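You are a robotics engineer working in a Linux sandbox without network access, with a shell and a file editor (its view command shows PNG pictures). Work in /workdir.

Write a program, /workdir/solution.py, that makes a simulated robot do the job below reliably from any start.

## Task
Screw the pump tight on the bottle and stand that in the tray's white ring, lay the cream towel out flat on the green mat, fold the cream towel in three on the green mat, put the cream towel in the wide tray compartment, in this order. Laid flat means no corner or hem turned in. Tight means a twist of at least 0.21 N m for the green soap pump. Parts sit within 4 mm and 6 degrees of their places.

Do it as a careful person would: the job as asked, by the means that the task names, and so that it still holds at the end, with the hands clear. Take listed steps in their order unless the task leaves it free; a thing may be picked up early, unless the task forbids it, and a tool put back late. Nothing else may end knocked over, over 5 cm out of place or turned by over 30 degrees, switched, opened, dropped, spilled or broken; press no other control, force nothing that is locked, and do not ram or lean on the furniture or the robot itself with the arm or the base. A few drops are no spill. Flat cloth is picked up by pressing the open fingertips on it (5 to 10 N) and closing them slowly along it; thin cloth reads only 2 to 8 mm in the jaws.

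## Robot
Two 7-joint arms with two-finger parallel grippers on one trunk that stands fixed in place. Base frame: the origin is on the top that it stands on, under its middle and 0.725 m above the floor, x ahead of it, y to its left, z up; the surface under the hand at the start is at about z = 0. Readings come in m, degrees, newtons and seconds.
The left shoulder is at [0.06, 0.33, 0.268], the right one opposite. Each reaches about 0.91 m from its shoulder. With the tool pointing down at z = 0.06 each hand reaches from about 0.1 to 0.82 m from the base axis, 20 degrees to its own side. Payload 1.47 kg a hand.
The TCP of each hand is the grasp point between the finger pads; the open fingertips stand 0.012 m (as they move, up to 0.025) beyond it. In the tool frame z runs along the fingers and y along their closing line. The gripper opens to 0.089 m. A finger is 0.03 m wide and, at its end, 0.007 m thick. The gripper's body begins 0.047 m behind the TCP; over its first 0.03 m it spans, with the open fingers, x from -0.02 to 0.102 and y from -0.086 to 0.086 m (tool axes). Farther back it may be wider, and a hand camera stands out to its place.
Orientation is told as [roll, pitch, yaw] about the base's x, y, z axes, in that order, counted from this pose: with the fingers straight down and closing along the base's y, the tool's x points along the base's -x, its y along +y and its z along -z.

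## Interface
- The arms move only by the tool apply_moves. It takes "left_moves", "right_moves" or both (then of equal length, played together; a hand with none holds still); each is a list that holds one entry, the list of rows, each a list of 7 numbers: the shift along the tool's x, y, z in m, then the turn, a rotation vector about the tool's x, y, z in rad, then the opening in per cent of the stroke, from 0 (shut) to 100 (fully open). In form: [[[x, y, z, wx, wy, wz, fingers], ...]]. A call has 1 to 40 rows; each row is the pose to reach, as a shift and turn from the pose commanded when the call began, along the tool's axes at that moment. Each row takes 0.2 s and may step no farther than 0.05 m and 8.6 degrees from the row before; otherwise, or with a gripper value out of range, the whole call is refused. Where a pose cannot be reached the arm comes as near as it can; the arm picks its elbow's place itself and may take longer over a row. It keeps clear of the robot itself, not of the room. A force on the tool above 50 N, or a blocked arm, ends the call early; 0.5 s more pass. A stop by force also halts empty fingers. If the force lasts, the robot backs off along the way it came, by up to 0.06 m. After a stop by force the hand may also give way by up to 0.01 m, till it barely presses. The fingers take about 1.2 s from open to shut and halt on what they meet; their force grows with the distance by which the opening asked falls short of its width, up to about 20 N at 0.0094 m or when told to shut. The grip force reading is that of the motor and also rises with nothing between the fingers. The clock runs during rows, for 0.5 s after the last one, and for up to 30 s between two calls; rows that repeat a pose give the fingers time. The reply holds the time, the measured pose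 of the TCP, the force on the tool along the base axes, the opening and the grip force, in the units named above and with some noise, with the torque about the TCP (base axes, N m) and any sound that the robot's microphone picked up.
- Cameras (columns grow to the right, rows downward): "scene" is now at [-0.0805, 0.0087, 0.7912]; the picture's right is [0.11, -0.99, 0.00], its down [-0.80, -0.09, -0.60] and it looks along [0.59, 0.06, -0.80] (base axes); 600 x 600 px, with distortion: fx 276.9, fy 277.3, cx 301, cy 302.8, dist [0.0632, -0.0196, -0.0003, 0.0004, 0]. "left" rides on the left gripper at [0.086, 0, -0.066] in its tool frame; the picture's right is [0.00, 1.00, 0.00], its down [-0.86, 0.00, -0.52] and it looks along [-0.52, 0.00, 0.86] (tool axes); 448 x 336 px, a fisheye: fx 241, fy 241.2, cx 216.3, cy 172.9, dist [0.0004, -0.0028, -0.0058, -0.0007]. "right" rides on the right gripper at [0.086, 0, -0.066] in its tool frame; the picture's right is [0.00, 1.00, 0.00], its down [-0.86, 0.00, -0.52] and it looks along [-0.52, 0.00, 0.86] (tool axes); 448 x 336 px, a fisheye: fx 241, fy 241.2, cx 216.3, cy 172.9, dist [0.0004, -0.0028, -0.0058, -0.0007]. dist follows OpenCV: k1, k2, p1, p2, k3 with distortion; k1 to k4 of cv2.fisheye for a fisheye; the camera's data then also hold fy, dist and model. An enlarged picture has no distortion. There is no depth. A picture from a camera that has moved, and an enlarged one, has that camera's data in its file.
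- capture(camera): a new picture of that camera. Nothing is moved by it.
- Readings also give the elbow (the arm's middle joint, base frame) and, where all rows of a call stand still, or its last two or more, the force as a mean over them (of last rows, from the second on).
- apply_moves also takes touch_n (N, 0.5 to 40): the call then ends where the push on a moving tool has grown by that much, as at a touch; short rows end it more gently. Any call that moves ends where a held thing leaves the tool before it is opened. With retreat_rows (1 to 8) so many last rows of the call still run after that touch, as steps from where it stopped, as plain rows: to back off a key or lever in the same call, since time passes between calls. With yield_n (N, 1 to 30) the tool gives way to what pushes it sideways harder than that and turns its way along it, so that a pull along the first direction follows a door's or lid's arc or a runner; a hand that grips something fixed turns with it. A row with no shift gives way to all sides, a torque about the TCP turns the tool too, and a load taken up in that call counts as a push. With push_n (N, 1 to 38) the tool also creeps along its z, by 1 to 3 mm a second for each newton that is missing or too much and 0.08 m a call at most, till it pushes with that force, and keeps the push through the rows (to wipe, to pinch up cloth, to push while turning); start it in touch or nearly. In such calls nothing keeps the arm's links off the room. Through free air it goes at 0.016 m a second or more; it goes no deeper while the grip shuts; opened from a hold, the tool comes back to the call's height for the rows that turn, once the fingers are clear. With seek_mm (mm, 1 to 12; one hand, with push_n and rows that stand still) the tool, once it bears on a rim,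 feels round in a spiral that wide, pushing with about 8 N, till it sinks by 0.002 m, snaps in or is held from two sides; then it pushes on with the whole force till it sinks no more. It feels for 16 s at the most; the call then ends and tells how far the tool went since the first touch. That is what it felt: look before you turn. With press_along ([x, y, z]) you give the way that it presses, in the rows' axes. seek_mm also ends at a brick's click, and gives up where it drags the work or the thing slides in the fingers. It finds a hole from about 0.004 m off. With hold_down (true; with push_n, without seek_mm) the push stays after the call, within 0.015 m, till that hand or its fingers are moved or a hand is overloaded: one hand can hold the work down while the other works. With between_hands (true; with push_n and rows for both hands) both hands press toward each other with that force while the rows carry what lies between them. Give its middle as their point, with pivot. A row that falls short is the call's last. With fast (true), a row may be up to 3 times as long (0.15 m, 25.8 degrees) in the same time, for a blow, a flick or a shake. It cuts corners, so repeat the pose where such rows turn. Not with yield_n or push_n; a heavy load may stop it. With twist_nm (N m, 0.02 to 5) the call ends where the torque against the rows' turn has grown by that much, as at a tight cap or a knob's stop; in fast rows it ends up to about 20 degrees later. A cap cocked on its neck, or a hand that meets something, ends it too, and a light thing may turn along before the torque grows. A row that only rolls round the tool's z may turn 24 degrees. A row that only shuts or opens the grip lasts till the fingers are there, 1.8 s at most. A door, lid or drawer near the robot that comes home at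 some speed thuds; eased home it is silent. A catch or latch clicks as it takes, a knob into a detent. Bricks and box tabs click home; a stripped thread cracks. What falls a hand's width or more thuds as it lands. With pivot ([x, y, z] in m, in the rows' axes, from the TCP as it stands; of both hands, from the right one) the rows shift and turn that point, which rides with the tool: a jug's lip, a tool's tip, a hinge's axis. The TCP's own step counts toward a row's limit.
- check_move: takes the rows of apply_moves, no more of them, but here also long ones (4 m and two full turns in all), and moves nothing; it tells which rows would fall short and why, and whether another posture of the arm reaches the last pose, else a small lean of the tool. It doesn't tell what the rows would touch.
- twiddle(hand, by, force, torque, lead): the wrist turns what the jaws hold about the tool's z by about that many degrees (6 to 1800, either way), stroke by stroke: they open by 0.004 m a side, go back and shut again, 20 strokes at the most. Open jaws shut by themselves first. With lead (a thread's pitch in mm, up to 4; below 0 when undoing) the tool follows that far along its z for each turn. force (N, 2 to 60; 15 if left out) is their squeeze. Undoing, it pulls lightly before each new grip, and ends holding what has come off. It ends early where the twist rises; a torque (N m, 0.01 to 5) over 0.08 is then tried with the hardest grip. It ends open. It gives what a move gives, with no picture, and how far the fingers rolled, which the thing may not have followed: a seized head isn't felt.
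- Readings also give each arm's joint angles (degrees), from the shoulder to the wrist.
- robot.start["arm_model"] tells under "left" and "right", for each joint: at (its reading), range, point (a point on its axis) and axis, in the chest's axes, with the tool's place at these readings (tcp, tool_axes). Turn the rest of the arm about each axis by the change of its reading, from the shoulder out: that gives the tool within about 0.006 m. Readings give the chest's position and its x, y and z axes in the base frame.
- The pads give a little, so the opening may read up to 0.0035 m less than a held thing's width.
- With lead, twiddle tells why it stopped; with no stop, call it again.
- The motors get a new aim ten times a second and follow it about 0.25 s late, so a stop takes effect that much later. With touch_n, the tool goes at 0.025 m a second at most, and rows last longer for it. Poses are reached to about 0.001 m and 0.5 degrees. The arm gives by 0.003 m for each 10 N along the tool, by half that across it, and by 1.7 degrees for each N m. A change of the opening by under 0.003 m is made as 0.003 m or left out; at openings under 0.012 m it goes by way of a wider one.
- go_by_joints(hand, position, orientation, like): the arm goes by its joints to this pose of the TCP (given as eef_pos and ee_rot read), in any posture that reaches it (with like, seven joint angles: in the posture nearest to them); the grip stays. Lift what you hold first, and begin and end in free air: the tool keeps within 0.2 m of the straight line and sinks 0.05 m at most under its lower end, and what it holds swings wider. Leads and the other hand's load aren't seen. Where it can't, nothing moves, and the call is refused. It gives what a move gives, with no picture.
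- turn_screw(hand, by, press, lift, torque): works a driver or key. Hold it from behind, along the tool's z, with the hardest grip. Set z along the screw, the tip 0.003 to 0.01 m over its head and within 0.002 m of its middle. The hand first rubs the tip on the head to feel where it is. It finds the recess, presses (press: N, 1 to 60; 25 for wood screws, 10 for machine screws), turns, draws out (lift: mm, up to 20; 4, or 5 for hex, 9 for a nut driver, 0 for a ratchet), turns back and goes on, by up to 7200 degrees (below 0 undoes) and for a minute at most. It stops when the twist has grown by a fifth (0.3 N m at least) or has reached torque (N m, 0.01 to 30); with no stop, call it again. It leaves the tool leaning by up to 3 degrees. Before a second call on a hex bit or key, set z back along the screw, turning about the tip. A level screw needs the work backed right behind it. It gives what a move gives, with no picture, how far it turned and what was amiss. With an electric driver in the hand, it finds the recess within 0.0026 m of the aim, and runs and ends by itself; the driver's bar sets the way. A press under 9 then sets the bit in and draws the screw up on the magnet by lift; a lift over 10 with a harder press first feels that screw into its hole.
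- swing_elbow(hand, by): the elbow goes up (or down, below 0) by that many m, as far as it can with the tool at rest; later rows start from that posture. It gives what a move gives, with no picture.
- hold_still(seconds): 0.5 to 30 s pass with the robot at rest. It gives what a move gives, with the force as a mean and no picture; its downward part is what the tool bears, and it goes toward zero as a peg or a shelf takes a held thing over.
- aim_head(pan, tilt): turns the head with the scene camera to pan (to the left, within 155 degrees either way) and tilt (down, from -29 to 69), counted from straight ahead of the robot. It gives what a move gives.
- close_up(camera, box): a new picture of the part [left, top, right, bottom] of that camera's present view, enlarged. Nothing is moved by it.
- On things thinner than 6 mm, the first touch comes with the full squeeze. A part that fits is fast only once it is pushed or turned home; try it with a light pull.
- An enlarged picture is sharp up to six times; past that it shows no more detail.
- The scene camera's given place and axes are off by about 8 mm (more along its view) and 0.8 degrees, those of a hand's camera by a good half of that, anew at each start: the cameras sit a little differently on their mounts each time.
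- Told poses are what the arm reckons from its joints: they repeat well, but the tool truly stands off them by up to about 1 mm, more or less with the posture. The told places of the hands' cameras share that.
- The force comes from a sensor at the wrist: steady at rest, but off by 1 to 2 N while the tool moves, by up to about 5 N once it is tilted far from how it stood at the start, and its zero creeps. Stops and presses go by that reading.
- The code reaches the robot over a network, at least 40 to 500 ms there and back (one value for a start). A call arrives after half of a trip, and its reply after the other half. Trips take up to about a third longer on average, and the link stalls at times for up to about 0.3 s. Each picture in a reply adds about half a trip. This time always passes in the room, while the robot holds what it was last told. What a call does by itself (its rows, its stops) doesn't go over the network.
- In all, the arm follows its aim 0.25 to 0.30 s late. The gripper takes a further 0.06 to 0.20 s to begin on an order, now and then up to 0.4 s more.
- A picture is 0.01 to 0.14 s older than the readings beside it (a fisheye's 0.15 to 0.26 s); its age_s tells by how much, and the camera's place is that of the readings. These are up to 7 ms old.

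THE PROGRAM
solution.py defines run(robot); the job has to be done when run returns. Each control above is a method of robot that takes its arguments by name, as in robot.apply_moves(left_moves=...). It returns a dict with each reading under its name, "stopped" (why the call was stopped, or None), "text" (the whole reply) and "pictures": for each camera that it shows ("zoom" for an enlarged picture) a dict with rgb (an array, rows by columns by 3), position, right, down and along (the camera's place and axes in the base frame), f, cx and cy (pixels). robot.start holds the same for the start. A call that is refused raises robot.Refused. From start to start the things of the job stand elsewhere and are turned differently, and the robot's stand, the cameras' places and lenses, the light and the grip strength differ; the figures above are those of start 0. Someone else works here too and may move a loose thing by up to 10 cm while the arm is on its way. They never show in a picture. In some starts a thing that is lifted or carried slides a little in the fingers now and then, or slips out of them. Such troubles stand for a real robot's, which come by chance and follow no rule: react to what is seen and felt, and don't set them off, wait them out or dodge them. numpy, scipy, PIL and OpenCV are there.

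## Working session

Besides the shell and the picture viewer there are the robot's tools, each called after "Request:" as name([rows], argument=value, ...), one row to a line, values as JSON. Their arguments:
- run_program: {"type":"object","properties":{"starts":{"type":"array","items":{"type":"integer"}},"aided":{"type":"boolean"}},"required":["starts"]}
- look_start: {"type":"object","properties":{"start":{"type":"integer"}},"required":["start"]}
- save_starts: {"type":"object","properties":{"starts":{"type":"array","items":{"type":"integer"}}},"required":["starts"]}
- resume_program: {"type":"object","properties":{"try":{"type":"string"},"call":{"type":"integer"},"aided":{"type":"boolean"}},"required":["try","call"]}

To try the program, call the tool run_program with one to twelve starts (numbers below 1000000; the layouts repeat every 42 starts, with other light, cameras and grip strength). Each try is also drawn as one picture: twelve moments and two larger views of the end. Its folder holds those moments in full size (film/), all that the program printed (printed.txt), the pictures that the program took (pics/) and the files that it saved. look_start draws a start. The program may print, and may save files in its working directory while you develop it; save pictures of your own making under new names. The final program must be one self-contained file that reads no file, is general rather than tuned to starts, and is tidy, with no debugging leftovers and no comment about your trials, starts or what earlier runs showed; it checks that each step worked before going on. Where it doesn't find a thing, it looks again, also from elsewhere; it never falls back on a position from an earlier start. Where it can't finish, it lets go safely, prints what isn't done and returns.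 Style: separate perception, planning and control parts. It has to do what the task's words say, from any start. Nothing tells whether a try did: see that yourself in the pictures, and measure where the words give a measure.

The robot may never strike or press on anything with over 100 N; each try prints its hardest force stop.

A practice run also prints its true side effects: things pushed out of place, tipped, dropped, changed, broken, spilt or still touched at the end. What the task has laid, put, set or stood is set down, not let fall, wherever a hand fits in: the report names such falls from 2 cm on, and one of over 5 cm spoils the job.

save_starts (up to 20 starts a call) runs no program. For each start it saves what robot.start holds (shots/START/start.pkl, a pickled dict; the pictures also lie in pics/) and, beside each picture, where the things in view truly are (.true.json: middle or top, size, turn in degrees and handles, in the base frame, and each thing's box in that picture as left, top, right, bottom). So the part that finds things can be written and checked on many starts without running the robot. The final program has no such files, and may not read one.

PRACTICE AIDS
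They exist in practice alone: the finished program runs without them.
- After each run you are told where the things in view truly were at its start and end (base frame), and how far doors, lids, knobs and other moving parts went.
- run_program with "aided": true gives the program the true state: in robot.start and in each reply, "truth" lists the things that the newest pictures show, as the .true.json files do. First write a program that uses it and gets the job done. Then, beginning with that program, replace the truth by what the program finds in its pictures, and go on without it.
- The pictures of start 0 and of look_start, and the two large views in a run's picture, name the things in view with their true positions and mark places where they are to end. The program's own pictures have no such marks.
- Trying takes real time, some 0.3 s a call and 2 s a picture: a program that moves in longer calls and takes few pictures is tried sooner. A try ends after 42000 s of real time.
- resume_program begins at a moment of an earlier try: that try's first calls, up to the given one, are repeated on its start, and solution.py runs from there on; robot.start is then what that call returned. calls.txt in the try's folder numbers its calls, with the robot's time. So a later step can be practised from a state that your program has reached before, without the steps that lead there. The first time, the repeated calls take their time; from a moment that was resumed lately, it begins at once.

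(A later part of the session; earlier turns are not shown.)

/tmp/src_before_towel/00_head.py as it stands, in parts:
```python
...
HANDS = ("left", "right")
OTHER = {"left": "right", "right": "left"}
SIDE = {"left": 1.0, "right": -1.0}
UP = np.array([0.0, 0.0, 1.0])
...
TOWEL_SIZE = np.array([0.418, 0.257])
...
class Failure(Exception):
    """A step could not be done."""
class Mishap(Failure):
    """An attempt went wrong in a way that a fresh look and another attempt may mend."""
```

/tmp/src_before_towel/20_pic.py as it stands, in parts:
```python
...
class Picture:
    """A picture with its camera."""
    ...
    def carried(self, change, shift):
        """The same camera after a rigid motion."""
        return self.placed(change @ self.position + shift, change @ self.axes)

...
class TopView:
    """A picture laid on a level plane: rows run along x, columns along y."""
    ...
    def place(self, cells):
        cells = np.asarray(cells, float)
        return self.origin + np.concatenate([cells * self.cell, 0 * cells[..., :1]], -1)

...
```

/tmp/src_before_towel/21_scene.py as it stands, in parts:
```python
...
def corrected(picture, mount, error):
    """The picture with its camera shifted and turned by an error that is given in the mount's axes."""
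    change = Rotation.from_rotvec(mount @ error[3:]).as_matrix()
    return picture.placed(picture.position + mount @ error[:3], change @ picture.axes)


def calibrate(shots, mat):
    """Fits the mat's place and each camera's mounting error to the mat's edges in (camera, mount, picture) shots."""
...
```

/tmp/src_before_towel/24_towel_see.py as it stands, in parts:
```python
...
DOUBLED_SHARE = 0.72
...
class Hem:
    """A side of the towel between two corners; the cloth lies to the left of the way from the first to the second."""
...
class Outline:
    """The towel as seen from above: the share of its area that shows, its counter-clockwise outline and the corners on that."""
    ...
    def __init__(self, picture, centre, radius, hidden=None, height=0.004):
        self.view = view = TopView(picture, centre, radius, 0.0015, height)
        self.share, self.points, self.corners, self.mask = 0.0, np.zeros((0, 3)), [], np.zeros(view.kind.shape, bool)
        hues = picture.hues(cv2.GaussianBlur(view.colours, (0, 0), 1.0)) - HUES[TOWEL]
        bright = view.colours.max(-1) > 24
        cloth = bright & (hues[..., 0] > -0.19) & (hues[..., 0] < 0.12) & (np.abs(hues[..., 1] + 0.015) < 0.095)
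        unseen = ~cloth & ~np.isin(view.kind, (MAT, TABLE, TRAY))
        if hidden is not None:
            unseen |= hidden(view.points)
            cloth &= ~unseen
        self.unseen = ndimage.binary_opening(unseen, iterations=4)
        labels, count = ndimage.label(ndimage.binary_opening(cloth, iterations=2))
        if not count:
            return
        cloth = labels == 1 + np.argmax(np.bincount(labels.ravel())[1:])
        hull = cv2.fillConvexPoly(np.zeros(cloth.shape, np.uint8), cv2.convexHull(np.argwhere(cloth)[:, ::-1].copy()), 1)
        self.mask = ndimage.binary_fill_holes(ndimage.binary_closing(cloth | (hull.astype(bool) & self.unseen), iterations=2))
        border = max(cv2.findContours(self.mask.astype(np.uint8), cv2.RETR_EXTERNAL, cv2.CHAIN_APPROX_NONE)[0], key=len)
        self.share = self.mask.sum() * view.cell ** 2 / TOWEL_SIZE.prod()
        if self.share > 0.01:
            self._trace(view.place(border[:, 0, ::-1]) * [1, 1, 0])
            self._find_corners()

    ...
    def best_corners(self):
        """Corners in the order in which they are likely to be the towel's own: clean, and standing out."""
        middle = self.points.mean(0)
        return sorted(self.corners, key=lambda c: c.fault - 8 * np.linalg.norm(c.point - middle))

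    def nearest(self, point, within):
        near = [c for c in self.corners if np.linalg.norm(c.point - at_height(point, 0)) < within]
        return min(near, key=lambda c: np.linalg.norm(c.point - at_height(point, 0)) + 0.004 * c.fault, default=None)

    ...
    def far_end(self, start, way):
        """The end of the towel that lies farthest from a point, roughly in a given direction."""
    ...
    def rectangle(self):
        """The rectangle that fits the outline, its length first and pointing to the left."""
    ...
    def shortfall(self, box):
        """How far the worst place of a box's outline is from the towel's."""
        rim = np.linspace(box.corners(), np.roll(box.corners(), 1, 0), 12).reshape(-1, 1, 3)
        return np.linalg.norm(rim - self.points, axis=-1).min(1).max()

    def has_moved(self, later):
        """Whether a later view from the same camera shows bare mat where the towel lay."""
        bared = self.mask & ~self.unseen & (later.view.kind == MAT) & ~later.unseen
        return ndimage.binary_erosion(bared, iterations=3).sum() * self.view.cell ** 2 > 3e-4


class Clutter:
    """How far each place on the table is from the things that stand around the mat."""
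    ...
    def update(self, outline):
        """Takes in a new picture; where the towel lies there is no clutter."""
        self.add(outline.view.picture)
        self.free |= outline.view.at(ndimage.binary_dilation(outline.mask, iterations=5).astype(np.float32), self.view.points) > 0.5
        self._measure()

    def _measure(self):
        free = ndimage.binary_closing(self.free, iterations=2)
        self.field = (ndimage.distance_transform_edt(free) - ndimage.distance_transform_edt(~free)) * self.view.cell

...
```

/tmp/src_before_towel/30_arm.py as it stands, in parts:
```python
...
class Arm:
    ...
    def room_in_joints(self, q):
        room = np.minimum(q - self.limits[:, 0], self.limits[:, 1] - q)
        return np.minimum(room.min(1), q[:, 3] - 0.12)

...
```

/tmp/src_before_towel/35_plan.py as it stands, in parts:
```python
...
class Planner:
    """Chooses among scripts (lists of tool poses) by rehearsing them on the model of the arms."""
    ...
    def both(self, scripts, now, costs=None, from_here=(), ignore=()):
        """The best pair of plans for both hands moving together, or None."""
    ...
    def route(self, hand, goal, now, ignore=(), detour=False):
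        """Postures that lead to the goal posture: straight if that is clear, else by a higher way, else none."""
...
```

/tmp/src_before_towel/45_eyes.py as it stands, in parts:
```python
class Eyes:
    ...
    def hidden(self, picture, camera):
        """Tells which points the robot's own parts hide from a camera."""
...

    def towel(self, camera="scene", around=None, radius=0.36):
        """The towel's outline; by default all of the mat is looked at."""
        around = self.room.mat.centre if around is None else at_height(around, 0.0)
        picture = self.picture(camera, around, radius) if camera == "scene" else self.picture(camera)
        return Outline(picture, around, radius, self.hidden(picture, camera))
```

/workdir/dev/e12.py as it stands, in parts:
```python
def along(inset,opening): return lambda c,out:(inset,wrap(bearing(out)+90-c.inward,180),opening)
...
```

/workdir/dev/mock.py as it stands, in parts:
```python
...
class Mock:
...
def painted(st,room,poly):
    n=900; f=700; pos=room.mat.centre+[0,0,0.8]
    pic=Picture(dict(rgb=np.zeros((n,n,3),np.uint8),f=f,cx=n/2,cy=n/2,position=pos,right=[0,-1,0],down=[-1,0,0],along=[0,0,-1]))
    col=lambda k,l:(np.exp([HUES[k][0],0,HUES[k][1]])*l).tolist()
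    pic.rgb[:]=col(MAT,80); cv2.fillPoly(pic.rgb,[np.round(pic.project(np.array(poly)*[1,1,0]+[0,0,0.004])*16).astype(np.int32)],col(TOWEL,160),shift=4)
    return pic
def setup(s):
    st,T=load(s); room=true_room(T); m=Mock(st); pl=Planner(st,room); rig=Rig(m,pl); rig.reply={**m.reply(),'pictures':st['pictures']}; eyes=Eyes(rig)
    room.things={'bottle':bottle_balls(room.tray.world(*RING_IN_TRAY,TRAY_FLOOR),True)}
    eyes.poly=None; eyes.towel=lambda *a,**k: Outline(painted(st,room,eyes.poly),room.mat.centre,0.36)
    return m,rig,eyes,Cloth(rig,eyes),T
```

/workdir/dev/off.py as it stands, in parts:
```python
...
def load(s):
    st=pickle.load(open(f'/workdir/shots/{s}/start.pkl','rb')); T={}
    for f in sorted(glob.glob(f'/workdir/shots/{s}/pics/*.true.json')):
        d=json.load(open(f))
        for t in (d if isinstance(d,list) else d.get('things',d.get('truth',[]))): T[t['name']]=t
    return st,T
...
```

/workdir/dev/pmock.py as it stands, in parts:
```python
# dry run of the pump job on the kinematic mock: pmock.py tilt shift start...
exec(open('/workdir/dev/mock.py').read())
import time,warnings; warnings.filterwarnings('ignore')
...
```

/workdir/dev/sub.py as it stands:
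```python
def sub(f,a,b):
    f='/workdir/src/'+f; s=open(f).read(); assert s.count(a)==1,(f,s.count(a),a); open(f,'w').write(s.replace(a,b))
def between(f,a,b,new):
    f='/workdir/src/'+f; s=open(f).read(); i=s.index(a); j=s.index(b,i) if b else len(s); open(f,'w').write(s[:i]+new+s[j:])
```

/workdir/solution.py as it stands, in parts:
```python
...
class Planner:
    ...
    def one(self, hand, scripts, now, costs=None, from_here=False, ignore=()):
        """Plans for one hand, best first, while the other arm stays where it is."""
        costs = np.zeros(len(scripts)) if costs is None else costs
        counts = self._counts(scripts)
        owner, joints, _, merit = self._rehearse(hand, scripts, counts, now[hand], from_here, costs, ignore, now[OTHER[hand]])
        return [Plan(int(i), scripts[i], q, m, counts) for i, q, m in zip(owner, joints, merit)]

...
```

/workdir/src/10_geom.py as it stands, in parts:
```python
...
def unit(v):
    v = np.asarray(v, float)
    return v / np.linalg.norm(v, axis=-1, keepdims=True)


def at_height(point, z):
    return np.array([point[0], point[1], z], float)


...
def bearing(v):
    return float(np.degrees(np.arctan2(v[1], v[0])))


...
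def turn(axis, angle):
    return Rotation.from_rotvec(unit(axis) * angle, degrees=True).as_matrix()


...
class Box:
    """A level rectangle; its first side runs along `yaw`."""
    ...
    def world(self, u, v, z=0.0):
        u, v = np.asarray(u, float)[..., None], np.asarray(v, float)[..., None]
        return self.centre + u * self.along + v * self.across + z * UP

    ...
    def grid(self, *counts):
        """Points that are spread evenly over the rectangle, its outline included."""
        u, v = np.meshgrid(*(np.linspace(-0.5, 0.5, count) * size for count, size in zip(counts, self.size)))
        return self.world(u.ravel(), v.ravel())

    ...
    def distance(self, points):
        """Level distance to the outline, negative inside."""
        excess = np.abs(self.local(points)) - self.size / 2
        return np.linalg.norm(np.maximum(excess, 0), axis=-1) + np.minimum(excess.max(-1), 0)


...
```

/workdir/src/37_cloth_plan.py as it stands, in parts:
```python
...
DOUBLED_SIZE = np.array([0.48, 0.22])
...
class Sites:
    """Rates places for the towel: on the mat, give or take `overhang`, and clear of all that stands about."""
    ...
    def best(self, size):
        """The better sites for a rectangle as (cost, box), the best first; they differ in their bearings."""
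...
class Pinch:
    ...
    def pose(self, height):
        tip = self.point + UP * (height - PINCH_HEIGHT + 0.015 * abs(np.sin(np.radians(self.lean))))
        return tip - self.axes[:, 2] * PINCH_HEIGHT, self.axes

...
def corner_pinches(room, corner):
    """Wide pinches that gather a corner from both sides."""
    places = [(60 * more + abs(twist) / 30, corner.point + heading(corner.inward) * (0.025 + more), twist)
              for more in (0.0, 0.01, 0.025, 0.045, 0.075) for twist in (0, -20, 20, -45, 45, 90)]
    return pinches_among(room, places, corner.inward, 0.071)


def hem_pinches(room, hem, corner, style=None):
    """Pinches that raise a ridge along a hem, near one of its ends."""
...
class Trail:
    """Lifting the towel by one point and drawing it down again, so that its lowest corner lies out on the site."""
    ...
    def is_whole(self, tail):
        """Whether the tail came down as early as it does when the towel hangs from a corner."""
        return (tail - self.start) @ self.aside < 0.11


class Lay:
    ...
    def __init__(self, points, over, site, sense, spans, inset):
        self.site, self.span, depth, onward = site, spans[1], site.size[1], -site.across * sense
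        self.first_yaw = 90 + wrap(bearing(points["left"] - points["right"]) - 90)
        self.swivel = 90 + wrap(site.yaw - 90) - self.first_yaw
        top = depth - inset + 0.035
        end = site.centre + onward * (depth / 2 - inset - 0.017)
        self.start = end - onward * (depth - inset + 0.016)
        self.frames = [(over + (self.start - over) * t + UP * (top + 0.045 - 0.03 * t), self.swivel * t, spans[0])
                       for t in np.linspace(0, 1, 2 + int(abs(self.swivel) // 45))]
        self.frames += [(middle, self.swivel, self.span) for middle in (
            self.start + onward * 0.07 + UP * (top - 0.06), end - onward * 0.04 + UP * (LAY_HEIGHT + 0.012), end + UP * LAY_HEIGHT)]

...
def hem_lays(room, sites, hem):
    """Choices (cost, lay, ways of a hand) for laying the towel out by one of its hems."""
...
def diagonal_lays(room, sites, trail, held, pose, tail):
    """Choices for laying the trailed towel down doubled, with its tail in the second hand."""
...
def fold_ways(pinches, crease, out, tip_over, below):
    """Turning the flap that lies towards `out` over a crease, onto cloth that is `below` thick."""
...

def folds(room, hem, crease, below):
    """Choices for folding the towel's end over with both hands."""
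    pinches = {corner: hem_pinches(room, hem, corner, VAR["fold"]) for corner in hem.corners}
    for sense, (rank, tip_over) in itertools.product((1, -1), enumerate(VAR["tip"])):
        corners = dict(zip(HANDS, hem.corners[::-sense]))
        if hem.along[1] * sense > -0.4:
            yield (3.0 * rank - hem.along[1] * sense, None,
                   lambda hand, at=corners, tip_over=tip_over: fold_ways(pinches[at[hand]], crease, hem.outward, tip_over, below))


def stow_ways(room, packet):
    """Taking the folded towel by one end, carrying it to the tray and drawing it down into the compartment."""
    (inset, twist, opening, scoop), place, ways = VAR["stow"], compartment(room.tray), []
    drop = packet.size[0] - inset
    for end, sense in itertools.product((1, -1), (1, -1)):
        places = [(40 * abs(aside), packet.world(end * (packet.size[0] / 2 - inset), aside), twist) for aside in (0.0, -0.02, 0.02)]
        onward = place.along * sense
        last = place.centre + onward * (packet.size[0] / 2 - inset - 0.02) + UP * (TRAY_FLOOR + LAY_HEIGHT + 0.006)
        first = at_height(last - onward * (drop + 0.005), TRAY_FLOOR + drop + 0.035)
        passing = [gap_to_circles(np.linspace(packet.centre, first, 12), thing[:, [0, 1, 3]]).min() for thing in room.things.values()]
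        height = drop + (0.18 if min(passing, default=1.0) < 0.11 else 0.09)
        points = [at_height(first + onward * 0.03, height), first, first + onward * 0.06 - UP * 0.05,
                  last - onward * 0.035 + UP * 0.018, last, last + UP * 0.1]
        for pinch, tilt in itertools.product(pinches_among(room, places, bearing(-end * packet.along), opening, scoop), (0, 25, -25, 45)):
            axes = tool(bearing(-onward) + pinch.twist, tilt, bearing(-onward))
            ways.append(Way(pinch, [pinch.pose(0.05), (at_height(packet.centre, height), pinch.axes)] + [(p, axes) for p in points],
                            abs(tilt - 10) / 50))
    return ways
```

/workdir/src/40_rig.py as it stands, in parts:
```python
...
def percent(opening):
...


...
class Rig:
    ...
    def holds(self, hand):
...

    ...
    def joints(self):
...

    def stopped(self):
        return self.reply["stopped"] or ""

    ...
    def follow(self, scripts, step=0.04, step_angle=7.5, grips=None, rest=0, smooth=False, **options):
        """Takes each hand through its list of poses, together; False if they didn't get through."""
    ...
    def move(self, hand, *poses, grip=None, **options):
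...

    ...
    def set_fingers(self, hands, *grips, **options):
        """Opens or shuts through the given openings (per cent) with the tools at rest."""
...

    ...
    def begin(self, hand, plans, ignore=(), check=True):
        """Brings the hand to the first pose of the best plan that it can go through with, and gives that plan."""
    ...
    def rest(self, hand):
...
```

```bash
cd /workdir; python3 - <<'E'
exec(open('/workdir/dev/sub.py').read())
between('37_cloth_plan.py','def folds(room','def stow_ways','''def folds(room, seen, box, flap, below):
    """Choices for turning a flap over with both hands, from the end that the box faces."""
    tips, crease = seen.tips(box), box.world(box.size[0] / 2 - flap, 0)
    hem = Hem(tips[3], tips[0], False)
    pinches = {corner: hem_pinches(room, hem, corner, VAR["fold"]) for corner in hem.corners}
    for sense, (rank, tip_over) in itertools.product((1, -1), enumerate(VAR["tip"])):
        corners = dict(zip(HANDS, hem.corners[::-sense]))
        if hem.along[1] * sense > -0.4:
            yield (3.0 * rank - hem.along[1] * sense, box,
                   lambda hand, at=corners, tip_over=tip_over: fold_ways(pinches[at[hand]], crease, box.along, tip_over, below))


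''')
between('45_eyes.py','    def towel(self',None,'''    def towel(self, around, radius=0.36):
        """The towel's outline, as the head sees it around a place."""
        around = at_height(around, 0.0)
        picture = self.picture("scene", around, radius)
        return Outline(picture, around, radius, self.hidden(picture, "scene"))

    def find_towel(self):
        """Looks for the towel on the mat, then round about, and has it in the middle of the view."""
        mat, tray = self.room.mat, self.room.tray
        for around in (mat.centre, tray.centre, *mat.grid(2, 2)):
            seen = self.towel(around)
            if seen.share > 0.08:
                middle = seen.points.mean(0)
                return seen if np.linalg.norm(middle - around) < 0.15 else self.towel(middle)
        raise Failure("the towel is nowhere to be seen")


''')
sub('24_towel_see.py','''        self.view = view = TopView(picture, centre, radius, 0.0015, height)
''','''        self.view = view = TopView(picture, centre, radius, 0.0015, height)
        self.around = centre
''')
E
cat > src/60_towel.py <<'E'
# ---------------------------------------------------------------- the job: the towel

class Cloth:
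    """The hands' skills with the towel."""

    def __init__(self, rig, eyes):
        self.rig, self.eyes, self.planner, self.room = rig, eyes, rig.planner, rig.planner.room
        self.seen = None

    def look(self):
        """The towel's outline, seen with the arms out of the way."""
        for hand in HANDS + HANDS[:1]:
            self.rig.rest(hand)
        self.seen = self.eyes.find_towel()
        self.room.clutter.update(self.seen)
        return self.seen

    def still_there(self):
        if self.seen.has_moved(self.eyes.towel(self.seen.around)):
            raise Mishap("the towel has moved")

    def pinch(self, pinches, push=8):
        """Sets the fingertips of these hands on the cloth, then shuts them slowly along it."""
        rig = self.rig
        if not rig.follow({hand: [pinch.pose(0.055)] for hand, pinch in pinches.items()}, step=0.03,
                          grips={hand: percent(pinch.opening) for hand, pinch in pinches.items()}):
            raise Mishap("the hands don't get down to the towel")
        for hand, pinch in pinches.items():
            rig.move(hand, pinch.pose(0.008), step=0.004, touch_n=3)
        for hand, pinch in pinches.items():
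            grips = np.linspace(percent(pinch.opening), 0, 2 + int(pinch.opening / 0.016))[1:]
            rig.set_fingers([hand], *grips, push_n=push, press_along=(rig.pose(hand)[1].T @ -UP).tolist())
        rig.follow({hand: [(rig.pose(hand)[0] + UP * 0.008, rig.pose(hand)[1])] for hand in pinches})
        if not all(map(rig.holds, pinches)):
            raise Mishap("the fingers closed on nothing")

    def let_go(self, hands):
        rig = self.rig
        rig.set_fingers(hands, 50)
        rig.follow({hand: [(rig.pose(hand)[0] + UP * 0.08, rig.pose(hand)[1])] for hand in hands}, step=0.025)

    def carry(self, scripts, **options):
        """Moves hands that must get through and keep their hold on the cloth."""
        if not self.rig.follow(scripts, **options) or not all(map(self.rig.holds, scripts)):
            raise Mishap(self.rig.stopped() or "the towel was lost or a pose was out of reach")

    def plan_one(self, ways_of):
        """The hand that suits best, its plans and the ways that they follow; or None."""
        options = []
        for hand in HANDS:
            ways = ways_of(hand)
            plans = self.planner.one(hand, [w.poses for w in ways], self.rig.joints(), [w.cost for w in ways]) if ways else []
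            options += [(hand, plans, ways)] if plans else []
        return max(options, key=lambda option: option[1][0].merit, default=None)

    def plan_two(self, choices, from_here=(), most=8):
        """Rehearses the cheaper of the choices (cost, subject, ways of a hand); gives the best one's subject, plans and pinches."""
        found = []
        for cost, subject, ways_of in sorted(choices, key=lambda choice: choice[0])[:most]:
            if not np.isfinite(cost) or len(found) == 2 or (found and cost > found[0][1] + 2.5):
                break
            ways = {hand: ways_of(hand) for hand in HANDS}
            plans = all(ways.values()) and self.planner.both({h: [w.poses for w in ways[h]] for h in HANDS}, self.rig.joints(),
                                                             {h: [w.cost for w in ways[h]] for h in HANDS}, from_here)
            if plans:
                found.append((plans["left"].merit - cost, cost, (subject, plans, {h: ways[h][plans[h].index].pinch for h in HANDS})))
        return max(found, key=lambda option: option[0])[2] if found else None

    def take(self, plans, pinches, hands=HANDS):
        """Brings the hands over their places and pinches."""
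        now, goals = self.rig.joints(), {hand: plans[hand].joints[0] for hand in HANDS}
        for hand in sorted(hands, key=lambda h: not self.planner.route(OTHER[h], goals[OTHER[h]], {**now, h: goals[h]})):
            self.rig.begin(hand, [plans[hand]], check=False)
        if len(hands) > 1:
            self.still_there()
        self.pinch({hand: pinches[hand] for hand in hands})

    def stretch(self, limit):
        """Draws the hands apart until the cloth is taut; gives the distance between them."""
        rig = self.rig
        (left, left_axes), (right, right_axes) = rig.pose("left"), rig.pose("right")
        more = unit(left - right) * (limit - np.linalg.norm(left - right)) / 2
        rig.follow({"left": [(left + more, left_axes)], "right": [(right - more, right_axes)]}, step=0.004, touch_n=3)
        return float(np.linalg.norm(rig.pose("left")[0] - rig.pose("right")[0]))

    def lay(self, lay, plans, stretch):
        """Lifts the towel with both hands, draws it taut and lays it down."""
        self.carry({hand: plans[hand].poses[2:-3] for hand in HANDS}, step=0.035, smooth=True)
        wider = lay.site.along * (self.stretch(lay.span + stretch) - 0.002 - lay.span) / 2
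        self.carry({hand: [(p + wider * SIDE[hand], axes) for p, axes in plans[hand].poses[-3:]] for hand in HANDS},
                   step=0.02, smooth=True)
        self.let_go(HANDS)

    def lay_by_hem(self, sites, hems):
        """Lays the towel out by one of the hems and gives the lay; None if the arms can't."""
        chosen = self.plan_two([choice for hem in hems for choice in hem_lays(self.room, sites, hem)])
        if not chosen:
            return None
        lay, plans, pinches = chosen
        self.take(plans, pinches)
        self.lay(lay, plans, 0.025)
        return lay

    def lay_by_diagonal(self, sites, corner):
        """Trails the towel from a corner, takes the corner that trails last, and lays it doubled; gives that corner, or None."""
        rig = self.rig
        site = next((box for _, box in sites.best(DOUBLED_SIZE) if abs(box.yaw - 90) < 50), Box(self.room.mat.centre, 90, DOUBLED_SIZE))
        found = self.plan_one(lambda h: Trail(site, h).ways(corner_pinches(self.room, corner)))
        if not found:
            return None
        hand, plans, ways = found
        trail, plan = Trail(site, hand), rig.begin(hand, plans)
        held, tail, chosen = ways[plan.index].pinch, corner, None
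        self.still_there()
        self.pinch({hand: held})
        self.carry({hand: plan.poses[2:4]}, step=0.035, smooth=True, rest=3)
        self.carry({hand: plan.poses[4:6]}, step=0.02, smooth=True)
        trailed = self.eyes.towel(site.centre)
        if len(trailed.points):
            tail = trailed.far_end(at_height(rig.pose(hand)[0], 0.0), -trail.aside)
            if trail.is_whole(tail.point):
                chosen = self.plan_two(diagonal_lays(self.room, sites, trail, held, rig.pose(hand), tail), [hand])
        if chosen:
            self.take(*chosen[1:], [OTHER[hand]])
            self.lay(*chosen[:2], 0.0)
        else:
            self.carry({hand: plan.poses[6:]}, step=0.025)
            self.let_go([hand])
        return tail

    def fold(self, boxes, flap, below):
        """Turns a flap over from the end that one of the boxes faces, and gives that box; None if the arms can't."""
        chosen = self.plan_two([choice for box in boxes for choice in folds(self.room, self.seen, box, flap, below)])
        if not chosen:
            return None
        box, plans, pinches = chosen
        self.take(plans, pinches)
        self.carry({hand: plans[hand].poses[2:-2] for hand in HANDS}, step=0.015, step_angle=5)
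        self.rig.set_fingers(HANDS, VAR["open"])
        self.rig.follow({hand: plans[hand].poses[-2:] for hand in HANDS}, step=0.012)
        return box

    def stow(self, packet):
        """Carries the folded towel into the compartment; False if no arm can."""
        ways = stow_ways(self.room, packet)
        found = self.plan_one(lambda hand: ways)
        if not found:
            return False
        hand = found[0]
        plan = self.rig.begin(hand, found[1])
        self.still_there()
        self.pinch({hand: ways[plan.index].pinch}, 10)
        self.carry({hand: plan.poses[2:4]}, step=0.02, smooth=True)
        self.carry({hand: plan.poses[4:6]}, step=0.025, step_angle=6, smooth=True, rest=3)
        self.carry({hand: plan.poses[6:-1]}, step=0.012)
        self.rig.set_fingers([hand], 55)
        self.rig.move(hand, plan.poses[-1], step=0.02)
        return True

    def free_hands(self):
        """Lowers the towel onto the mat if it is held, and lets go."""
        rig = self.rig
        holding = {hand: rig.pose(hand) for hand in HANDS if rig.holds(hand)}
        middle = np.mean([pose[0] for pose in holding.values()], 0) if holding else np.zeros(3)
        if middle[2] > 0.2:
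            home = at_height(Sites(self.room, 0.05).best(DOUBLED_SIZE)[0][1].centre - middle, 0.0)
            rig.follow({hand: [(position + home, axes)] for hand, (position, axes) in holding.items()}, step=0.025, smooth=True)
        if middle[2] > 0.07:
            rig.follow({hand: [(at_height(rig.pose(hand)[0], 0.06), rig.pose(hand)[1])] for hand in holding}, step=0.025)
        low = [hand for hand in HANDS if rig.pose(hand)[0][2] < 0.3 or hand in holding]
        if low:
            self.let_go(low)


E
cat > src/62_laundry.py <<'E'
VAR = {"fold": None, "tip": (30, 0), "sweep": True, "open": 25, "stow": (0.012, 90, 0.07, 0),
       "short": lambda pinch: 0.012 + (pinch.opening / 2 if pinch.twist % 180 else 0.015)}
THIRD = TOWEL_SIZE[0] / 3
LAYER = 0.006


class Laundry:
    """Lays the towel out, folds it in three and stows it; each step begins with a look at what the last one left."""

    def __init__(self, cloth):
        self.cloth, self.room = cloth, cloth.room
        self.folds, self.lays, self.stalls, self.best_share = 0, 0, 0, 0.0
        self.open_end = self.last_lay = self.tail = None

    def step(self):
        """Does what is next; True once the towel has been put in the tray."""
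        seen = self.cloth.look()
        box = self.folded_box(seen)
        if self.folds == 2:
            if not self.cloth.stow(box):
                raise Failure("the folded towel can't be carried to the tray")
            return True
        if self.folds == 1:
            folded = self.cloth.fold([box], box.size[0] - THIRD, 2 * LAYER)
        else:
            folded = self.lies_flat(seen) and self.cloth.fold([box, box.facing(box.yaw + 180)], THIRD, LAYER)
        if folded:
            self.folds, self.open_end = self.folds + 1, folded.yaw + 180
        else:
            self.folds = 0
            self.spread(seen)
        return False

    def folded_box(self, seen):
        """The rectangle that the towel fills; folds that don't show as they should no longer count."""
        box = seen.rectangle()
        filled = seen.share * TOWEL_SIZE.prod() / box.size.prod() > 0.88
        if self.folds == 2 and not (filled and np.all(np.abs(box.size - [0.265, 0.143]) < [0.025, 0.025])):
            self.folds, self.open_end = 1, self.open_end + 180
        if self.folds == 1:
            facing = box.facing(self.open_end)
            if filled and np.all(np.abs(facing.size - [0.283, 0.262]) < [0.028, 0.025]):
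                return facing
            self.folds = 0
        return box

    def lies_flat(self, seen):
        box, sites = seen.rectangle(), Sites(self.room, 0.025)
        full = Box(box.centre, box.yaw, TOWEL_SIZE)
        return (seen.share > 0.95 and seen.shortfall(full) < min(0.009 + 0.0015 * self.lays, 0.018)
                and sites.cost(full) < sites.best(TOWEL_SIZE)[0][0] + 8 + 2 * self.lays)

    def spread(self, seen):
        """Does the one thing that is likeliest to bring the towel nearer to lying flat."""
        cloth, loose = self.cloth, Sites(self.room, 0.05)
        self.stalls = 0 if seen.share > min(self.best_share + 0.03, 0.93) else self.stalls + 1
        self.best_share = max(self.best_share, seen.share)
        hems = seen.hems() if self.stalls < 2 and seen.share > 0.4 else []
        for hem in hems:
            hem.fault += self.last_lay is not None and hem.outward @ self.last_lay.onward > 0.8
        self.last_lay = cloth.lay_by_hem(Sites(self.room, 0.025) if seen.share > DOUBLED_SHARE else loose, hems[:3])
        if self.last_lay:
            self.lays += seen.share > 0.9
            return
        self.stalls, self.best_share = 0, 0.0
        tail = self.tail and seen.share < 0.5 and seen.nearest(self.tail.point, 0.02)
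        for corner in ([tail] if tail else []) + seen.best_corners()[:4]:
            self.tail = cloth.lay_by_diagonal(loose, corner)
            if self.tail:
                return
        raise Failure("the towel is out of reach")


E
python3 - <<'E'
exec(open('/workdir/dev/sub.py').read())
sub('37_cloth_plan.py','''        self.site, self.span, depth, onward = site, spans[1], site.size[1], -site.across * sense
''','''        self.site, self.span, self.onward = site, spans[1], -site.across * sense
        depth, onward = site.size[1], self.onward
''')
s=open('/workdir/dev/mock.py').read()
s=s.replace('''    eyes.poly=None;''','''    p=Picture(st['pictures']['scene'],eyes.casts['scene']); mat,err=calibrate([('scene',p.axes,p)],room.mat); q=corrected(p,p.axes,err['scene'])
    ch=turn(UP,room.mat.yaw-mat.yaw); eyes.overviews=[q.carried(ch,room.mat.centre-ch@mat.centre)]
    eyes.poly=None;''')
open('/workdir/dev/mock.py','w').write(s)
E
ls runs/021_start0 | head -40; python3 - <<'E'
exec(open('/workdir/dev/off.py').read())
for s in (0,1,11):
    st,T=load(s); print(s,[(k,np.round(t.get('centre',t.get('top')),3).tolist(),t.get('size')) for k,t in T.items()])
E
```

```text
c031.pkl
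c033.pkl
c034.pkl
c036.pkl
c039.pkl
c042.pkl
c047.pkl
c049.pkl
c057.pkl
c059.pkl
c060.pkl
c066.pkl
c077.pkl
c080.pkl
c084.pkl
c087.pkl
c091.pkl
c094.pkl
c098.pkl
c102.pkl
c106.pkl
c111.pkl
c117.pkl
c120.pkl
c124.pkl
c128.pkl
c132.pkl
c135.pkl
c139.pkl
c143.pkl
c147.pkl
c150.pkl
c154.pkl
c157.pkl
c161.pkl
c164.pkl
c168.pkl
c172.pkl
c176.pkl
c181.pkl
0 [('washstand tray', [0.563, -0.204, 0.01], [0.26, 0.32, 0.02]), ('ribbed bottle', [0.5, -0.164, 0.051], [0.05, 0.05, 0.09]), ('green soap pump', [0.625, -0.195, 0.02], [0.029, 0.029, 0.094]), ('cream towel', [0.355, 0.223, 0.018], None), ('green mat', [0.385, 0.12, 0.0], [0.5, 0.4]), ('wide tray compartment', [0.571, -0.17, 0.005], [0.178, 0.306]), ('green soap pump head', [0.638, -0.132, 0.018], None), ('blank module', [0.285, 0.392, 0.016], [0.022, 0.045, 0.032]), ('blue barred rocker', [0.375, 0.433, 0.021], [0.021, 0.044, 0.008]), ('red switch module', [0.285, 0.448, 0.018], [0.022, 0.045, 0.036]), ('red barred rocker', [0.375, 0.485, 0.021], [0.021, 0.044, 0.008])]
1 [('washstand tray', [0.544, -0.109, 0.01], [0.26, 0.32, 0.02]), ('ribbed bottle', [0.606, -0.15, 0.051], [0.05, 0.05, 0.09]), ('green soap pump', [0.482, -0.118, 0.02], [0.029, 0.029, 0.094]), ('cream towel', [0.158, -0.064, 0.019], None), ('green mat', [0.18, -0.015, 0.0], [0.5, 0.4]), ('wide tray compartment', [0.536, -0.143, 0.005], [0.178, 0.306]), ('green soap pump head', [0.468, -0.18, 0.018], None)]
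11 [('washstand tray', [0.227, 0.002, 0.01], [0.26, 0.32, 0.02]), ('ribbed bottle', [0.191, -0.063, 0.051], [0.05, 0.05, 0.09]), ('green soap pump', [0.214, 0.063, 0.02], [0.029, 0.029, 0.094]), ('cream towel', [0.595, 0.026, 0.019], None), ('green mat', [0.52, 0.015, 0.0], [0.5, 0.4]), ('wide tray compartment', [0.193, 0.008, 0.005], [0.178, 0.306]), ('green soap pump head', [0.15, 0.072, 0.018], None), ('blank module', [0.792, 0.115, 0.016], [0.022, 0.045, 0.032])]
```

```bash
cd /workdir; cat > dev/tmock.py <<'E'
# dry run of the towel job on the kinematic mock: tmock.py seed start...
exec(open('/workdir/dev/mock.py').read())
import time,warnings; warnings.filterwarnings('ignore')
def dry(s,seed):
    m,rig,eyes,cl,T=setup(s); room=rig.planner.room; rng=np.random.default_rng(s+1000*seed)
    room.clutter=c=Clutter(room.mat,room.tray,eyes.overviews); c.free|=eyes.hidden(eyes.overviews[0],'scene')(c.view.points); c._measure(); c.update=lambda o:None
    eyes.towel=lambda around,**k: Outline(painted(m.start,room,eyes.poly),at_height(around,0),0.36)
    h=Box(T['cream towel']['centre'],rng.uniform(0,360),[1,1])
    eyes.poly=h.world(np.array([0.14,0.06,0.0,-0.07,-0.1,-0.1,-0.07,0,0.06]),np.array([0,0.08,0.1,0.08,0.03,-0.03,-0.08,-0.1,-0.08]))
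    out=[]; jit=lambda b:Box(b.centre+rng.normal(0,0.006,3),b.yaw+rng.normal(0,2),b.size)
    lay0,carry0,fold0=cl.lay,cl.carry,cl.fold; S=dict(n=0)
    def lay(l,plans,st):
        lay0(l,plans,st); b=jit(l.site); sg=np.sign(l.onward@b.across)
        if st==0:
            eyes.poly=b.world(np.array([0.23,0.11,0,-0.11,-0.23]),sg*np.array([0.11,-0.115,-0.045,-0.115,0.11])); out.append(f'M{l.site.yaw:.0f}')
        else:
            S['n']+=1; eyes.poly=b.corners(); k=''
            if S['n']==1:
                i=rng.integers(4); P=b.corners(); eyes.poly=np.vstack([P[:i],P[i]+unit(P[i-1]-P[i])*0.05,P[i]+unit(P[(i+1)%4]-P[i])*0.05,P[i+1:]])
            else: k=f" off{room.mat.distance(l.site.corners()).max()*1000:.0f} tr{room.tray.distance(l.site.grid(30,30)).min()*1000:.0f} cl{room.clutter.distance(l.site.grid(30,30)).min()*1000:.0f}"
            out.append(f"{'L' if l.site.size[0]>0.3 else 's'}({l.first_yaw:.0f}>{l.first_yaw+l.swivel:.0f} m{plans['left'].merit:.1f}{k})")
    def carry(scripts,**k):
        carry0(scripts,**k)
        if len(scripts)==1 and k.get('step')==0.02 and k.get('smooth') and job.folds==0:
            (hd,(a,b)),=scripts.items(); u=unit(at_height(b[0]-a[0],0)); t=Box(a[0]-u*0.04,bearing(u),[1,1])
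            eyes.poly=t.world(np.array([0,0.08,0.25,0.25,0.08]),np.array([0,-0.08,-0.03,0.03,0.08])); out.append('trail-'+hd[0])
    def fold(boxes,flap,below):
        b=fold0(boxes,flap,below)
        if b: eyes.poly=Box(b.world(-flap/2,0),b.yaw,[b.size[0]-flap,b.size[1]]).corners()
        out.append(f'fold{b.yaw%360:.0f}' if b else 'NOFOLD'); return b
    cl.lay,cl.carry,cl.fold=lay,carry,fold; job=Laundry(cl); worst=0
    try:
        for i in range(10):
            t=time.time()
            try: done=job.step()
            except Mishap as e: out.append(f'MISHAP({e} {m.short[-1:]})'); cl.free_hands(); done=False
            worst=max(worst,time.time()-t)
            if done: out.append('stowed'); break
        else: out.append('UNFINISHED')
    except Failure as e: out.append(f'FAIL {e}')
    print(s,f't={m.t:.0f} cpu={worst:.1f}',' '.join(out),flush=True)
if __name__=='__main__':
    for s in sys.argv[2:]: dry(int(s),int(sys.argv[1]))
E
export OMP_NUM_THREADS=1 OPENBLAS_NUM_THREADS=1; (timeout 550 python3 dev/tmock.py 0 0 2 12 13 17 > /tmp/a.txt 2>&1 &) ; timeout 550 python3 dev/tmock.py 0 1 3 11 28 29 36; sleep 5; cat /tmp/a.txt
```

```text
1 t=400 cpu=6.6 trail-l M90 s(30>0 m8.2) MISHAP(the towel was lost or a pose was out of reach [(52, 'right', array([ 0.132, -0.215,  0.034]))]) MISHAP(the towel was lost or a pose was out of reach [(69, 'right', array([ 0.132, -0.215,  0.034]))]) MISHAP(the towel was lost or a pose was out of reach [(86, 'right', array([ 0.132, -0.215,  0.034]))]) MISHAP(the towel was lost or a pose was out of reach [(103, 'right', array([ 0.132, -0.215,  0.034]))]) MISHAP(the towel was lost or a pose was out of reach [(120, 'right', array([ 0.132, -0.215,  0.034]))]) MISHAP(the towel was lost or a pose was out of reach [(137, 'right', array([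 0.132, -0.215,  0.034]))]) MISHAP(the towel was lost or a pose was out of reach [(154, 'right', array([ 0.132, -0.215,  0.034]))]) MISHAP(the towel was lost or a pose was out of reach [(171, 'right', array([ 0.132, -0.215,  0.034]))]) UNFINISHED
3 t=236 cpu=9.3 trail-l M90 s(27>0 m9.1) L(88>90 m6.3 off9 tr20 cl216) fold89 fold269 stowed
11 t=232 cpu=8.2 trail-l M90 s(151>180 m9.0) L(92>90 m10.0 off9 tr17 cl30) fold90 fold270 stowed
28 t=439 cpu=8.8 trail-r M45 s(164>90 m8.9) MISHAP(the towel was lost or a pose was out of reach [(50, 'left', array([0.171, 0.157, 0.034]))]) MISHAP(the towel was lost or a pose was out of reach [(67, 'left', array([0.171, 0.157, 0.034]))]) MISHAP(the towel was lost or a pose was out of reach [(84, 'left', array([0.171, 0.157, 0.034]))]) MISHAP(the towel was lost or a pose was out of reach [(101, 'left', array([0.171, 0.157, 0.034]))]) MISHAP(the towel was lost or a pose was out of reach [(118, 'left', array([0.171, 0.157, 0.034]))]) MISHAP(the towel was lost or a pose was out of reach [(135, 'left', array([0.171, 0.157, 0.034]))]) MISHAP(the towel was lost or a pose was out of reach [(152, 'left', array([0.171, 0.157, 0.034]))]) MISHAP(the towel was lost or a pose was out of reach [(169, 'left', array([0.171, 0.157, 0.034]))]) UNFINISHED
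29 t=292 cpu=7.5 trail-r trail-r trail-r trail-r trail-r trail-r trail-r trail-r trail-r trail-r UNFINISHED
36 t=105 cpu=6.0 trail-l M84 s(24>-6 m6.0) MISHAP(the left arm finds no way []) MISHAP(the left arm finds no way []) MISHAP(the left arm finds no way []) MISHAP(the left arm finds no way []) MISHAP(the left arm finds no way []) MISHAP(the left arm finds no way []) MISHAP(the left arm finds no way []) MISHAP(the left arm finds no way []) UNFINISHED
0 t=445 cpu=9.4 trail-r M90 MISHAP(the towel was lost or a pose was out of reach [(34, 'right', array([ 0.221, -0.011,  0.034]))]) MISHAP(the towel was lost or a pose was out of reach [(51, 'right', array([ 0.221, -0.011,  0.034]))]) trail-r M90 MISHAP(the towel was lost or a pose was out of reach [(88, 'right', array([ 0.221, -0.011,  0.034]))]) MISHAP(the towel was lost or a pose was out of reach [(105, 'right', array([ 0.221, -0.011,  0.034]))]) trail-r M90 s(147>90 m10.1) s(88>90 m10.2 off9 tr16 cl149) fold3 UNFINISHED
2 t=237 cpu=8.4 trail-r M75 s(17>90 m10.1) L(181>180 m10.5 off9 tr24 cl140) fold178 fold358 stowed
12 t=245 cpu=9.5 trail-l M135 s(20>90 m10.6) s(90>90 m10.8 off9 tr32 cl107) fold180 fold1 stowed
13 t=232 cpu=8.1 trail-r M90 s(31>0 m9.9) L(89>90 m10.9 off9 tr25 cl101) fold91 fold271 stowed
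17 t=241 cpu=7.7 trail-l M60 s(174>150 m9.0) L(66>75 m6.6 off35 tr-4 cl151) fold79 fold259 stowed
```

```bash
cd /workdir; export OMP_NUM_THREADS=1 OPENBLAS_NUM_THREADS=1; cat > /tmp/d.py <<'E'
import sys; A=sys.argv[1:]; __name__='x'
exec(open('/workdir/dev/tmock.py').read())
both0=Planner.both
def both(self,scripts,now,costs=None,from_here=(),ignore=()):
    t=time.time(); r=both0(self,scripts,now,costs,from_here,ignore)
    print('  both',{h:len(s) for h,s in scripts.items()},f'{time.time()-t:.2f}s',r and {h:(round(p.merit,1),np.degrees(self.arms[h].room_in_joints(p.joints).min()).round(1),np.degrees(p.joints[[0,-1]]).round().astype(int).tolist()) for h,p in r.items()})
    return r
Planner.both=both
am=Mock.apply_moves
def apply(s,**k):
    r=am(s,**k)
    if r['text']: print('  SHORT',{h:np.degrees(s.q[h]).round().tolist() for h in HANDS},s.short[-1]); raise SystemExit
    return r
Mock.apply_moves=apply
w0=Trail.is_whole
def w(s,t): print('  whole',w0(s,t),t,s.start,s.site.yaw); return w0(s,t)
Trail.is_whole=w
st,_=load(0); print(st['arm_model']['left']['range'])
dry(int(A[0]),0)
E
python3 /tmp/d.py 1; python3 /tmp/d.py 28; timeout 40 python3 /tmp/d.py 29 | head -12
```

```text
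[[-175.0, 175.0], [-116.0, 118.0], [-175.0, 175.0], [-3.0, 181.0], [-175.0, 175.0], [-95.0, 178.0], [-175.0, 175.0]]
  whole True [ 0.2371 -0.045   0.    ] [ 0.2371 -0.085   0.    ] 90.0
  both {'left': 15, 'right': 180} 1.06s {'left': (np.float64(10.5), np.float64(21.4), [[39, -34, -12, 147, 4, 86, -106], [39, 7, -16, 144, 13, 51, -123]]), 'right': (np.float64(10.5), np.float64(27.3), [[48, -12, 12, 149, 4, 43, -33], [31, 5, -13, 146, 10, 50, -80]])}
  both {'left': 15, 'right': 180} 1.25s {'left': (np.float64(9.0), np.float64(4.6), [[39, -34, -12, 147, 4, 86, -106], [48, -23, -7, 176, 17, 45, -107]]), 'right': (np.float64(9.0), np.float64(1.2), [[48, -12, 12, 149, 4, 43, -33], [42, -29, -8, 180, 12, 48, -64]])}
  both {'left': 108, 'right': 36} 1.59s {'left': (np.float64(8.2), np.float64(17.9), [[15, -24, 11, 159, 7, 45, 82], [2, 9, 26, 143, 9, 49, 53]]), 'right': (np.float64(8.2), np.float64(32.5), [[65, 0, 12, 137, 0, 44, 47], [47, 26, 39, 125, -27, 37, 104]])}
  both {'left': 36, 'right': 108} 1.46s {'left': (np.float64(7.0), np.float64(30.0), [[66, 5, 12, 130, -2, 45, -128], [54, 29, 32, 118, -24, 39, -78]]), 'right': (np.float64(7.0), np.float64(18.8), [[32, -23, -11, 158, -6, 44, -53], [37, 6, -12, 146, 14, 50, -91]])}
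  both {'left': 36, 'right': 36} 0.79s None
  both {'left': 36, 'right': 36} 0.95s None
  both {'left': 36, 'right': 36} 0.50s {'left': (np.float64(6.1), np.float64(5.1), [[49, -34, 30, 161, 9, 74, -22], [48, -23, 1, 176, 25, 45, -62]]), 'right': (np.float64(6.1), np.float64(1.1), [[50, -45, 28, 167, 10, 78, -28], [45, -29, -4, 180, 17, 47, -62]])}
  both {'left': 36, 'right': 36} 0.71s None
  both {'left': 36, 'right': 36} 0.72s None
  both {'left': 108, 'right': 36} 0.90s {'left': (np.float64(7.9), np.float64(12.1), [[27, -31, 11, 164, 8, 47, -82], [24, 4, 3, 149, 13, 49, -103]]), 'right': (np.float64(7.9), np.float64(13.6), [[35, -29, -11, 163, -7, 46, -66], [37, 2, -15, 151, 12, 49, -77]])}
  SHORT {'left': [48.0, -25.0, -2.0, 178.0, 21.0, 45.0, -61.0], 'right': [44.0, -31.0, -7.0, 181.0, 14.0, 49.0, -62.0]} (52, 'right', array([ 0.132, -0.215,  0.034]))
[[-175.0, 175.0], [-116.0, 118.0], [-175.0, 175.0], [-3.0, 181.0], [-175.0, 175.0], [-95.0, 178.0], [-175.0, 175.0]]
  whole True [0.336  0.0624 0.    ] [0.3645 0.0909 0.    ] 45.0
  both {'left': 180, 'right': 15} 1.66s {'left': (np.float64(8.2), np.float64(25.9), [[16, -8, 32, 144, 6, 43, 88], [-6, 1, 19, 155, 0, 24, 28]]), 'right': (np.float64(8.2), np.float64(22.7), [[18, -39, 26, 148, 29, 89, -15], [16, -3, 56, 157, 39, 40, 23]])}
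  both {'left': 180, 'right': 15} 1.35s {'left': (np.float64(9.5), np.float64(34.4), [[16, -8, 32, 144, 6, 43, -92], [3, 27, 21, 119, -16, 37, -100]]), 'right': (np.float64(9.5), np.float64(21.0), [[18, -39, 26, 148, 29, 89, -15], [3, -6, 32, 159, 21, 47, -29]])}
  both {'left': 36, 'right': 108} 1.28s {'left': (np.float64(7.5), np.float64(15.0), [[23, -25, 45, 154, 24, 47, -24], [16, -14, 33, 166, 33, 47, -71]]), 'right': (np.float64(7.5), np.float64(9.3), [[21, -39, 25, 167, 20, 51, 111], [17, -2, 39, 156, 30, 43, 132]])}
  both {'left': 36, 'right': 108} 1.63s {'left': (np.float64(8.9), np.float64(19.1), [[21, -22, 12, 158, 6, 44, 11], [37, 20, -15, 127, 9, 33, -74]]), 'right': (np.float64(8.9), np.float64(40.6), [[39, 42, 8, 74, -6, 64, 32], [15, 26, 15, 119, -11, 37, 97]])}
  both {'left': 36, 'right': 36} 0.84s {'left': (np.float64(8.5), np.float64(0.6), [[44, -54, 22, 174, 21, 59, 139], [47, -27, 20, 179, 19, 27, 137]]), 'right': (np.float64(8.5), np.float64(13.3), [[44, -32, 27, 163, 19, 48, -38], [38, -1, 19, 156, 29, 42, -58]])}
  both {'left': 36, 'right': 36} 1.03s {'left': (np.float64(7.9), np.float64(10.9), [[33, 33, 8, 89, -5, 58, -136], [33, 39, 7, 96, -7, 46, -137]]), 'right': (np.float64(7.9), np.float64(14.6), [[33, -35, 40, 162, 28, 51, 48], [8, 0, 55, 155, 32, 41, 36]])}
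  SHORT {'left': [47.0, -30.0, 18.0, 181.0, 19.0, 28.0, 136.0], 'right': [40.0, -3.0, 16.0, 158.0, 29.0, 42.0, -59.0]} (50, 'left', array([0.171, 0.157, 0.034]))
```

```bash
cd /workdir; export OMP_NUM_THREADS=1 OPENBLAS_NUM_THREADS=1; timeout 15 python3 -u /tmp/d.py 29 | head -12;  timeout 30 python3 -u /tmp/d.py 36 | head -14
```

```text
[[-175.0, 175.0], [-116.0, 118.0], [-175.0, 175.0], [-3.0, 181.0], [-175.0, 175.0], [-95.0, 178.0], [-175.0, 175.0]]
  whole True [ 0.4189 -0.0733  0.    ] [ 0.4474 -0.0448  0.    ] 45.0
  both {'left': 180, 'right': 15} 0.98s None
  both {'left': 180, 'right': 15} 1.12s None
  whole True [ 0.4189 -0.0733  0.    ] [ 0.4474 -0.0448  0.    ] 45.0
  both {'left': 180, 'right': 15} 1.17s None
  both {'left': 180, 'right': 15} 1.21s None
[[-175.0, 175.0], [-116.0, 118.0], [-175.0, 175.0], [-3.0, 181.0], [-175.0, 175.0], [-95.0, 178.0], [-175.0, 175.0]]
  whole True [ 0.1709 -0.0452  0.    ] [ 0.167  -0.0846  0.    ] 84.0
  both {'left': 15, 'right': 180} 0.85s {'left': (np.float64(9.0), np.float64(22.4), [[37, -42, -7, 152, 7, 89, -65], [38, 2, -11, 151, 14, 48, -80]]), 'right': (np.float64(9.0), np.float64(11.6), [[58, -18, 12, 154, 5, 43, -18], [42, -9, -21, 163, 7, 47, -68]])}
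  both {'left': 15, 'right': 180} 0.10s None
  both {'left': 36, 'right': 108} 1.31s None
  both {'left': 108, 'right': 36} 1.29s {'left': (np.float64(6.0), np.float64(10.9), [[23, -33, 10, 165, 8, 47, 82], [19, 6, 13, 146, 14, 48, 46]]), 'right': (np.float64(6.0), np.float64(34.6), [[53, -1, 32, 138, 1, 43, 60], [42, 32, 47, 122, -36, 41, 119]])}
  both {'left': 36, 'right': 108} 1.19s None
  both {'left': 108, 'right': 36} 1.46s None
  both {'left': 36, 'right': 36} 0.83s {'left': (np.float64(4.1), np.float64(34.5), [[77, 18, 28, 115, -40, 59, -60], [71, 24, 21, 122, -15, 36, -84]]), 'right': (np.float64(4.1), np.float64(4.1), [[40, -44, -9, 171, -8, 52, -134], [53, -3, -26, 157, 12, 47, -156]])}
  both {'left': 36, 'right': 36} 0.53s None
  both {'left': 36, 'right': 36} 0.22s None
  both {'left': 36, 'right': 36} 0.58s None
  both {'left': 36, 'right': 36} 0.59s None
  both {'left': 36, 'right': 36} 0.81s {'left': (np.float64(4.3), np.float64(34.5), [[77, 18, 28, 115, -40, 59, -60], [71, 24, 21, 122, -15, 36, -84]]), 'right': (np.float64(4.3), np.float64(4.1), [[40, -44, -9, 171, -8, 52, -134], [53, -3, -26, 157, 12, 47, -156]])}Traceback (most recent call last):
  File "/tmp/d.py", line 19, in <module>
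    dry(int(A[0]),0)
    ~~~^^^^^^^^^^^^^
  File "<string>", line 35, in dry
  File "lib", line 2287, in step
  File "lib", line 2317, in spread
  File "lib", line 2178, in lay_by_hem
  File "lib", line 2145, in plan_two
  File "/tmp/d.py", line 6, in both
    print('  both',{h:len(s) for h,s in scripts.items()},f'{time.time()-t:.2f}s',r and {h:(round(p.merit,1),np.degrees(self.arms[h].room_in_joints(p.joints).min()).round(1),np.degrees(p.joints[[0,-1]]).round().astype(int).tolist()) for h,p in r.items()})
    ~~~~~^^^^^^^^^^^^^^^^^^^^^^^^^^^^^^^^^^^^^^^^^^^^^^^^^^^^^^^^^^^^^^^^^^^^^^^^^^^^^^^^^^^^^^^^^^^^^^^^^^^^^^^^^^^^^^^^^^^^^^^^^^^^^^^^^^^^^^^^^^^^^^^^^^^^^^^^^^^^^^^^^^^^^^^^^^^^^^^^^^^^^^^^^^^^^^^^^^^^^^^^^^^^^^^^^^^^^^^^^^^^^^^^^^^^^^^^^^^^^^^^^^^^^
BrokenPipeError: [Errno 32] Broken pipe
```

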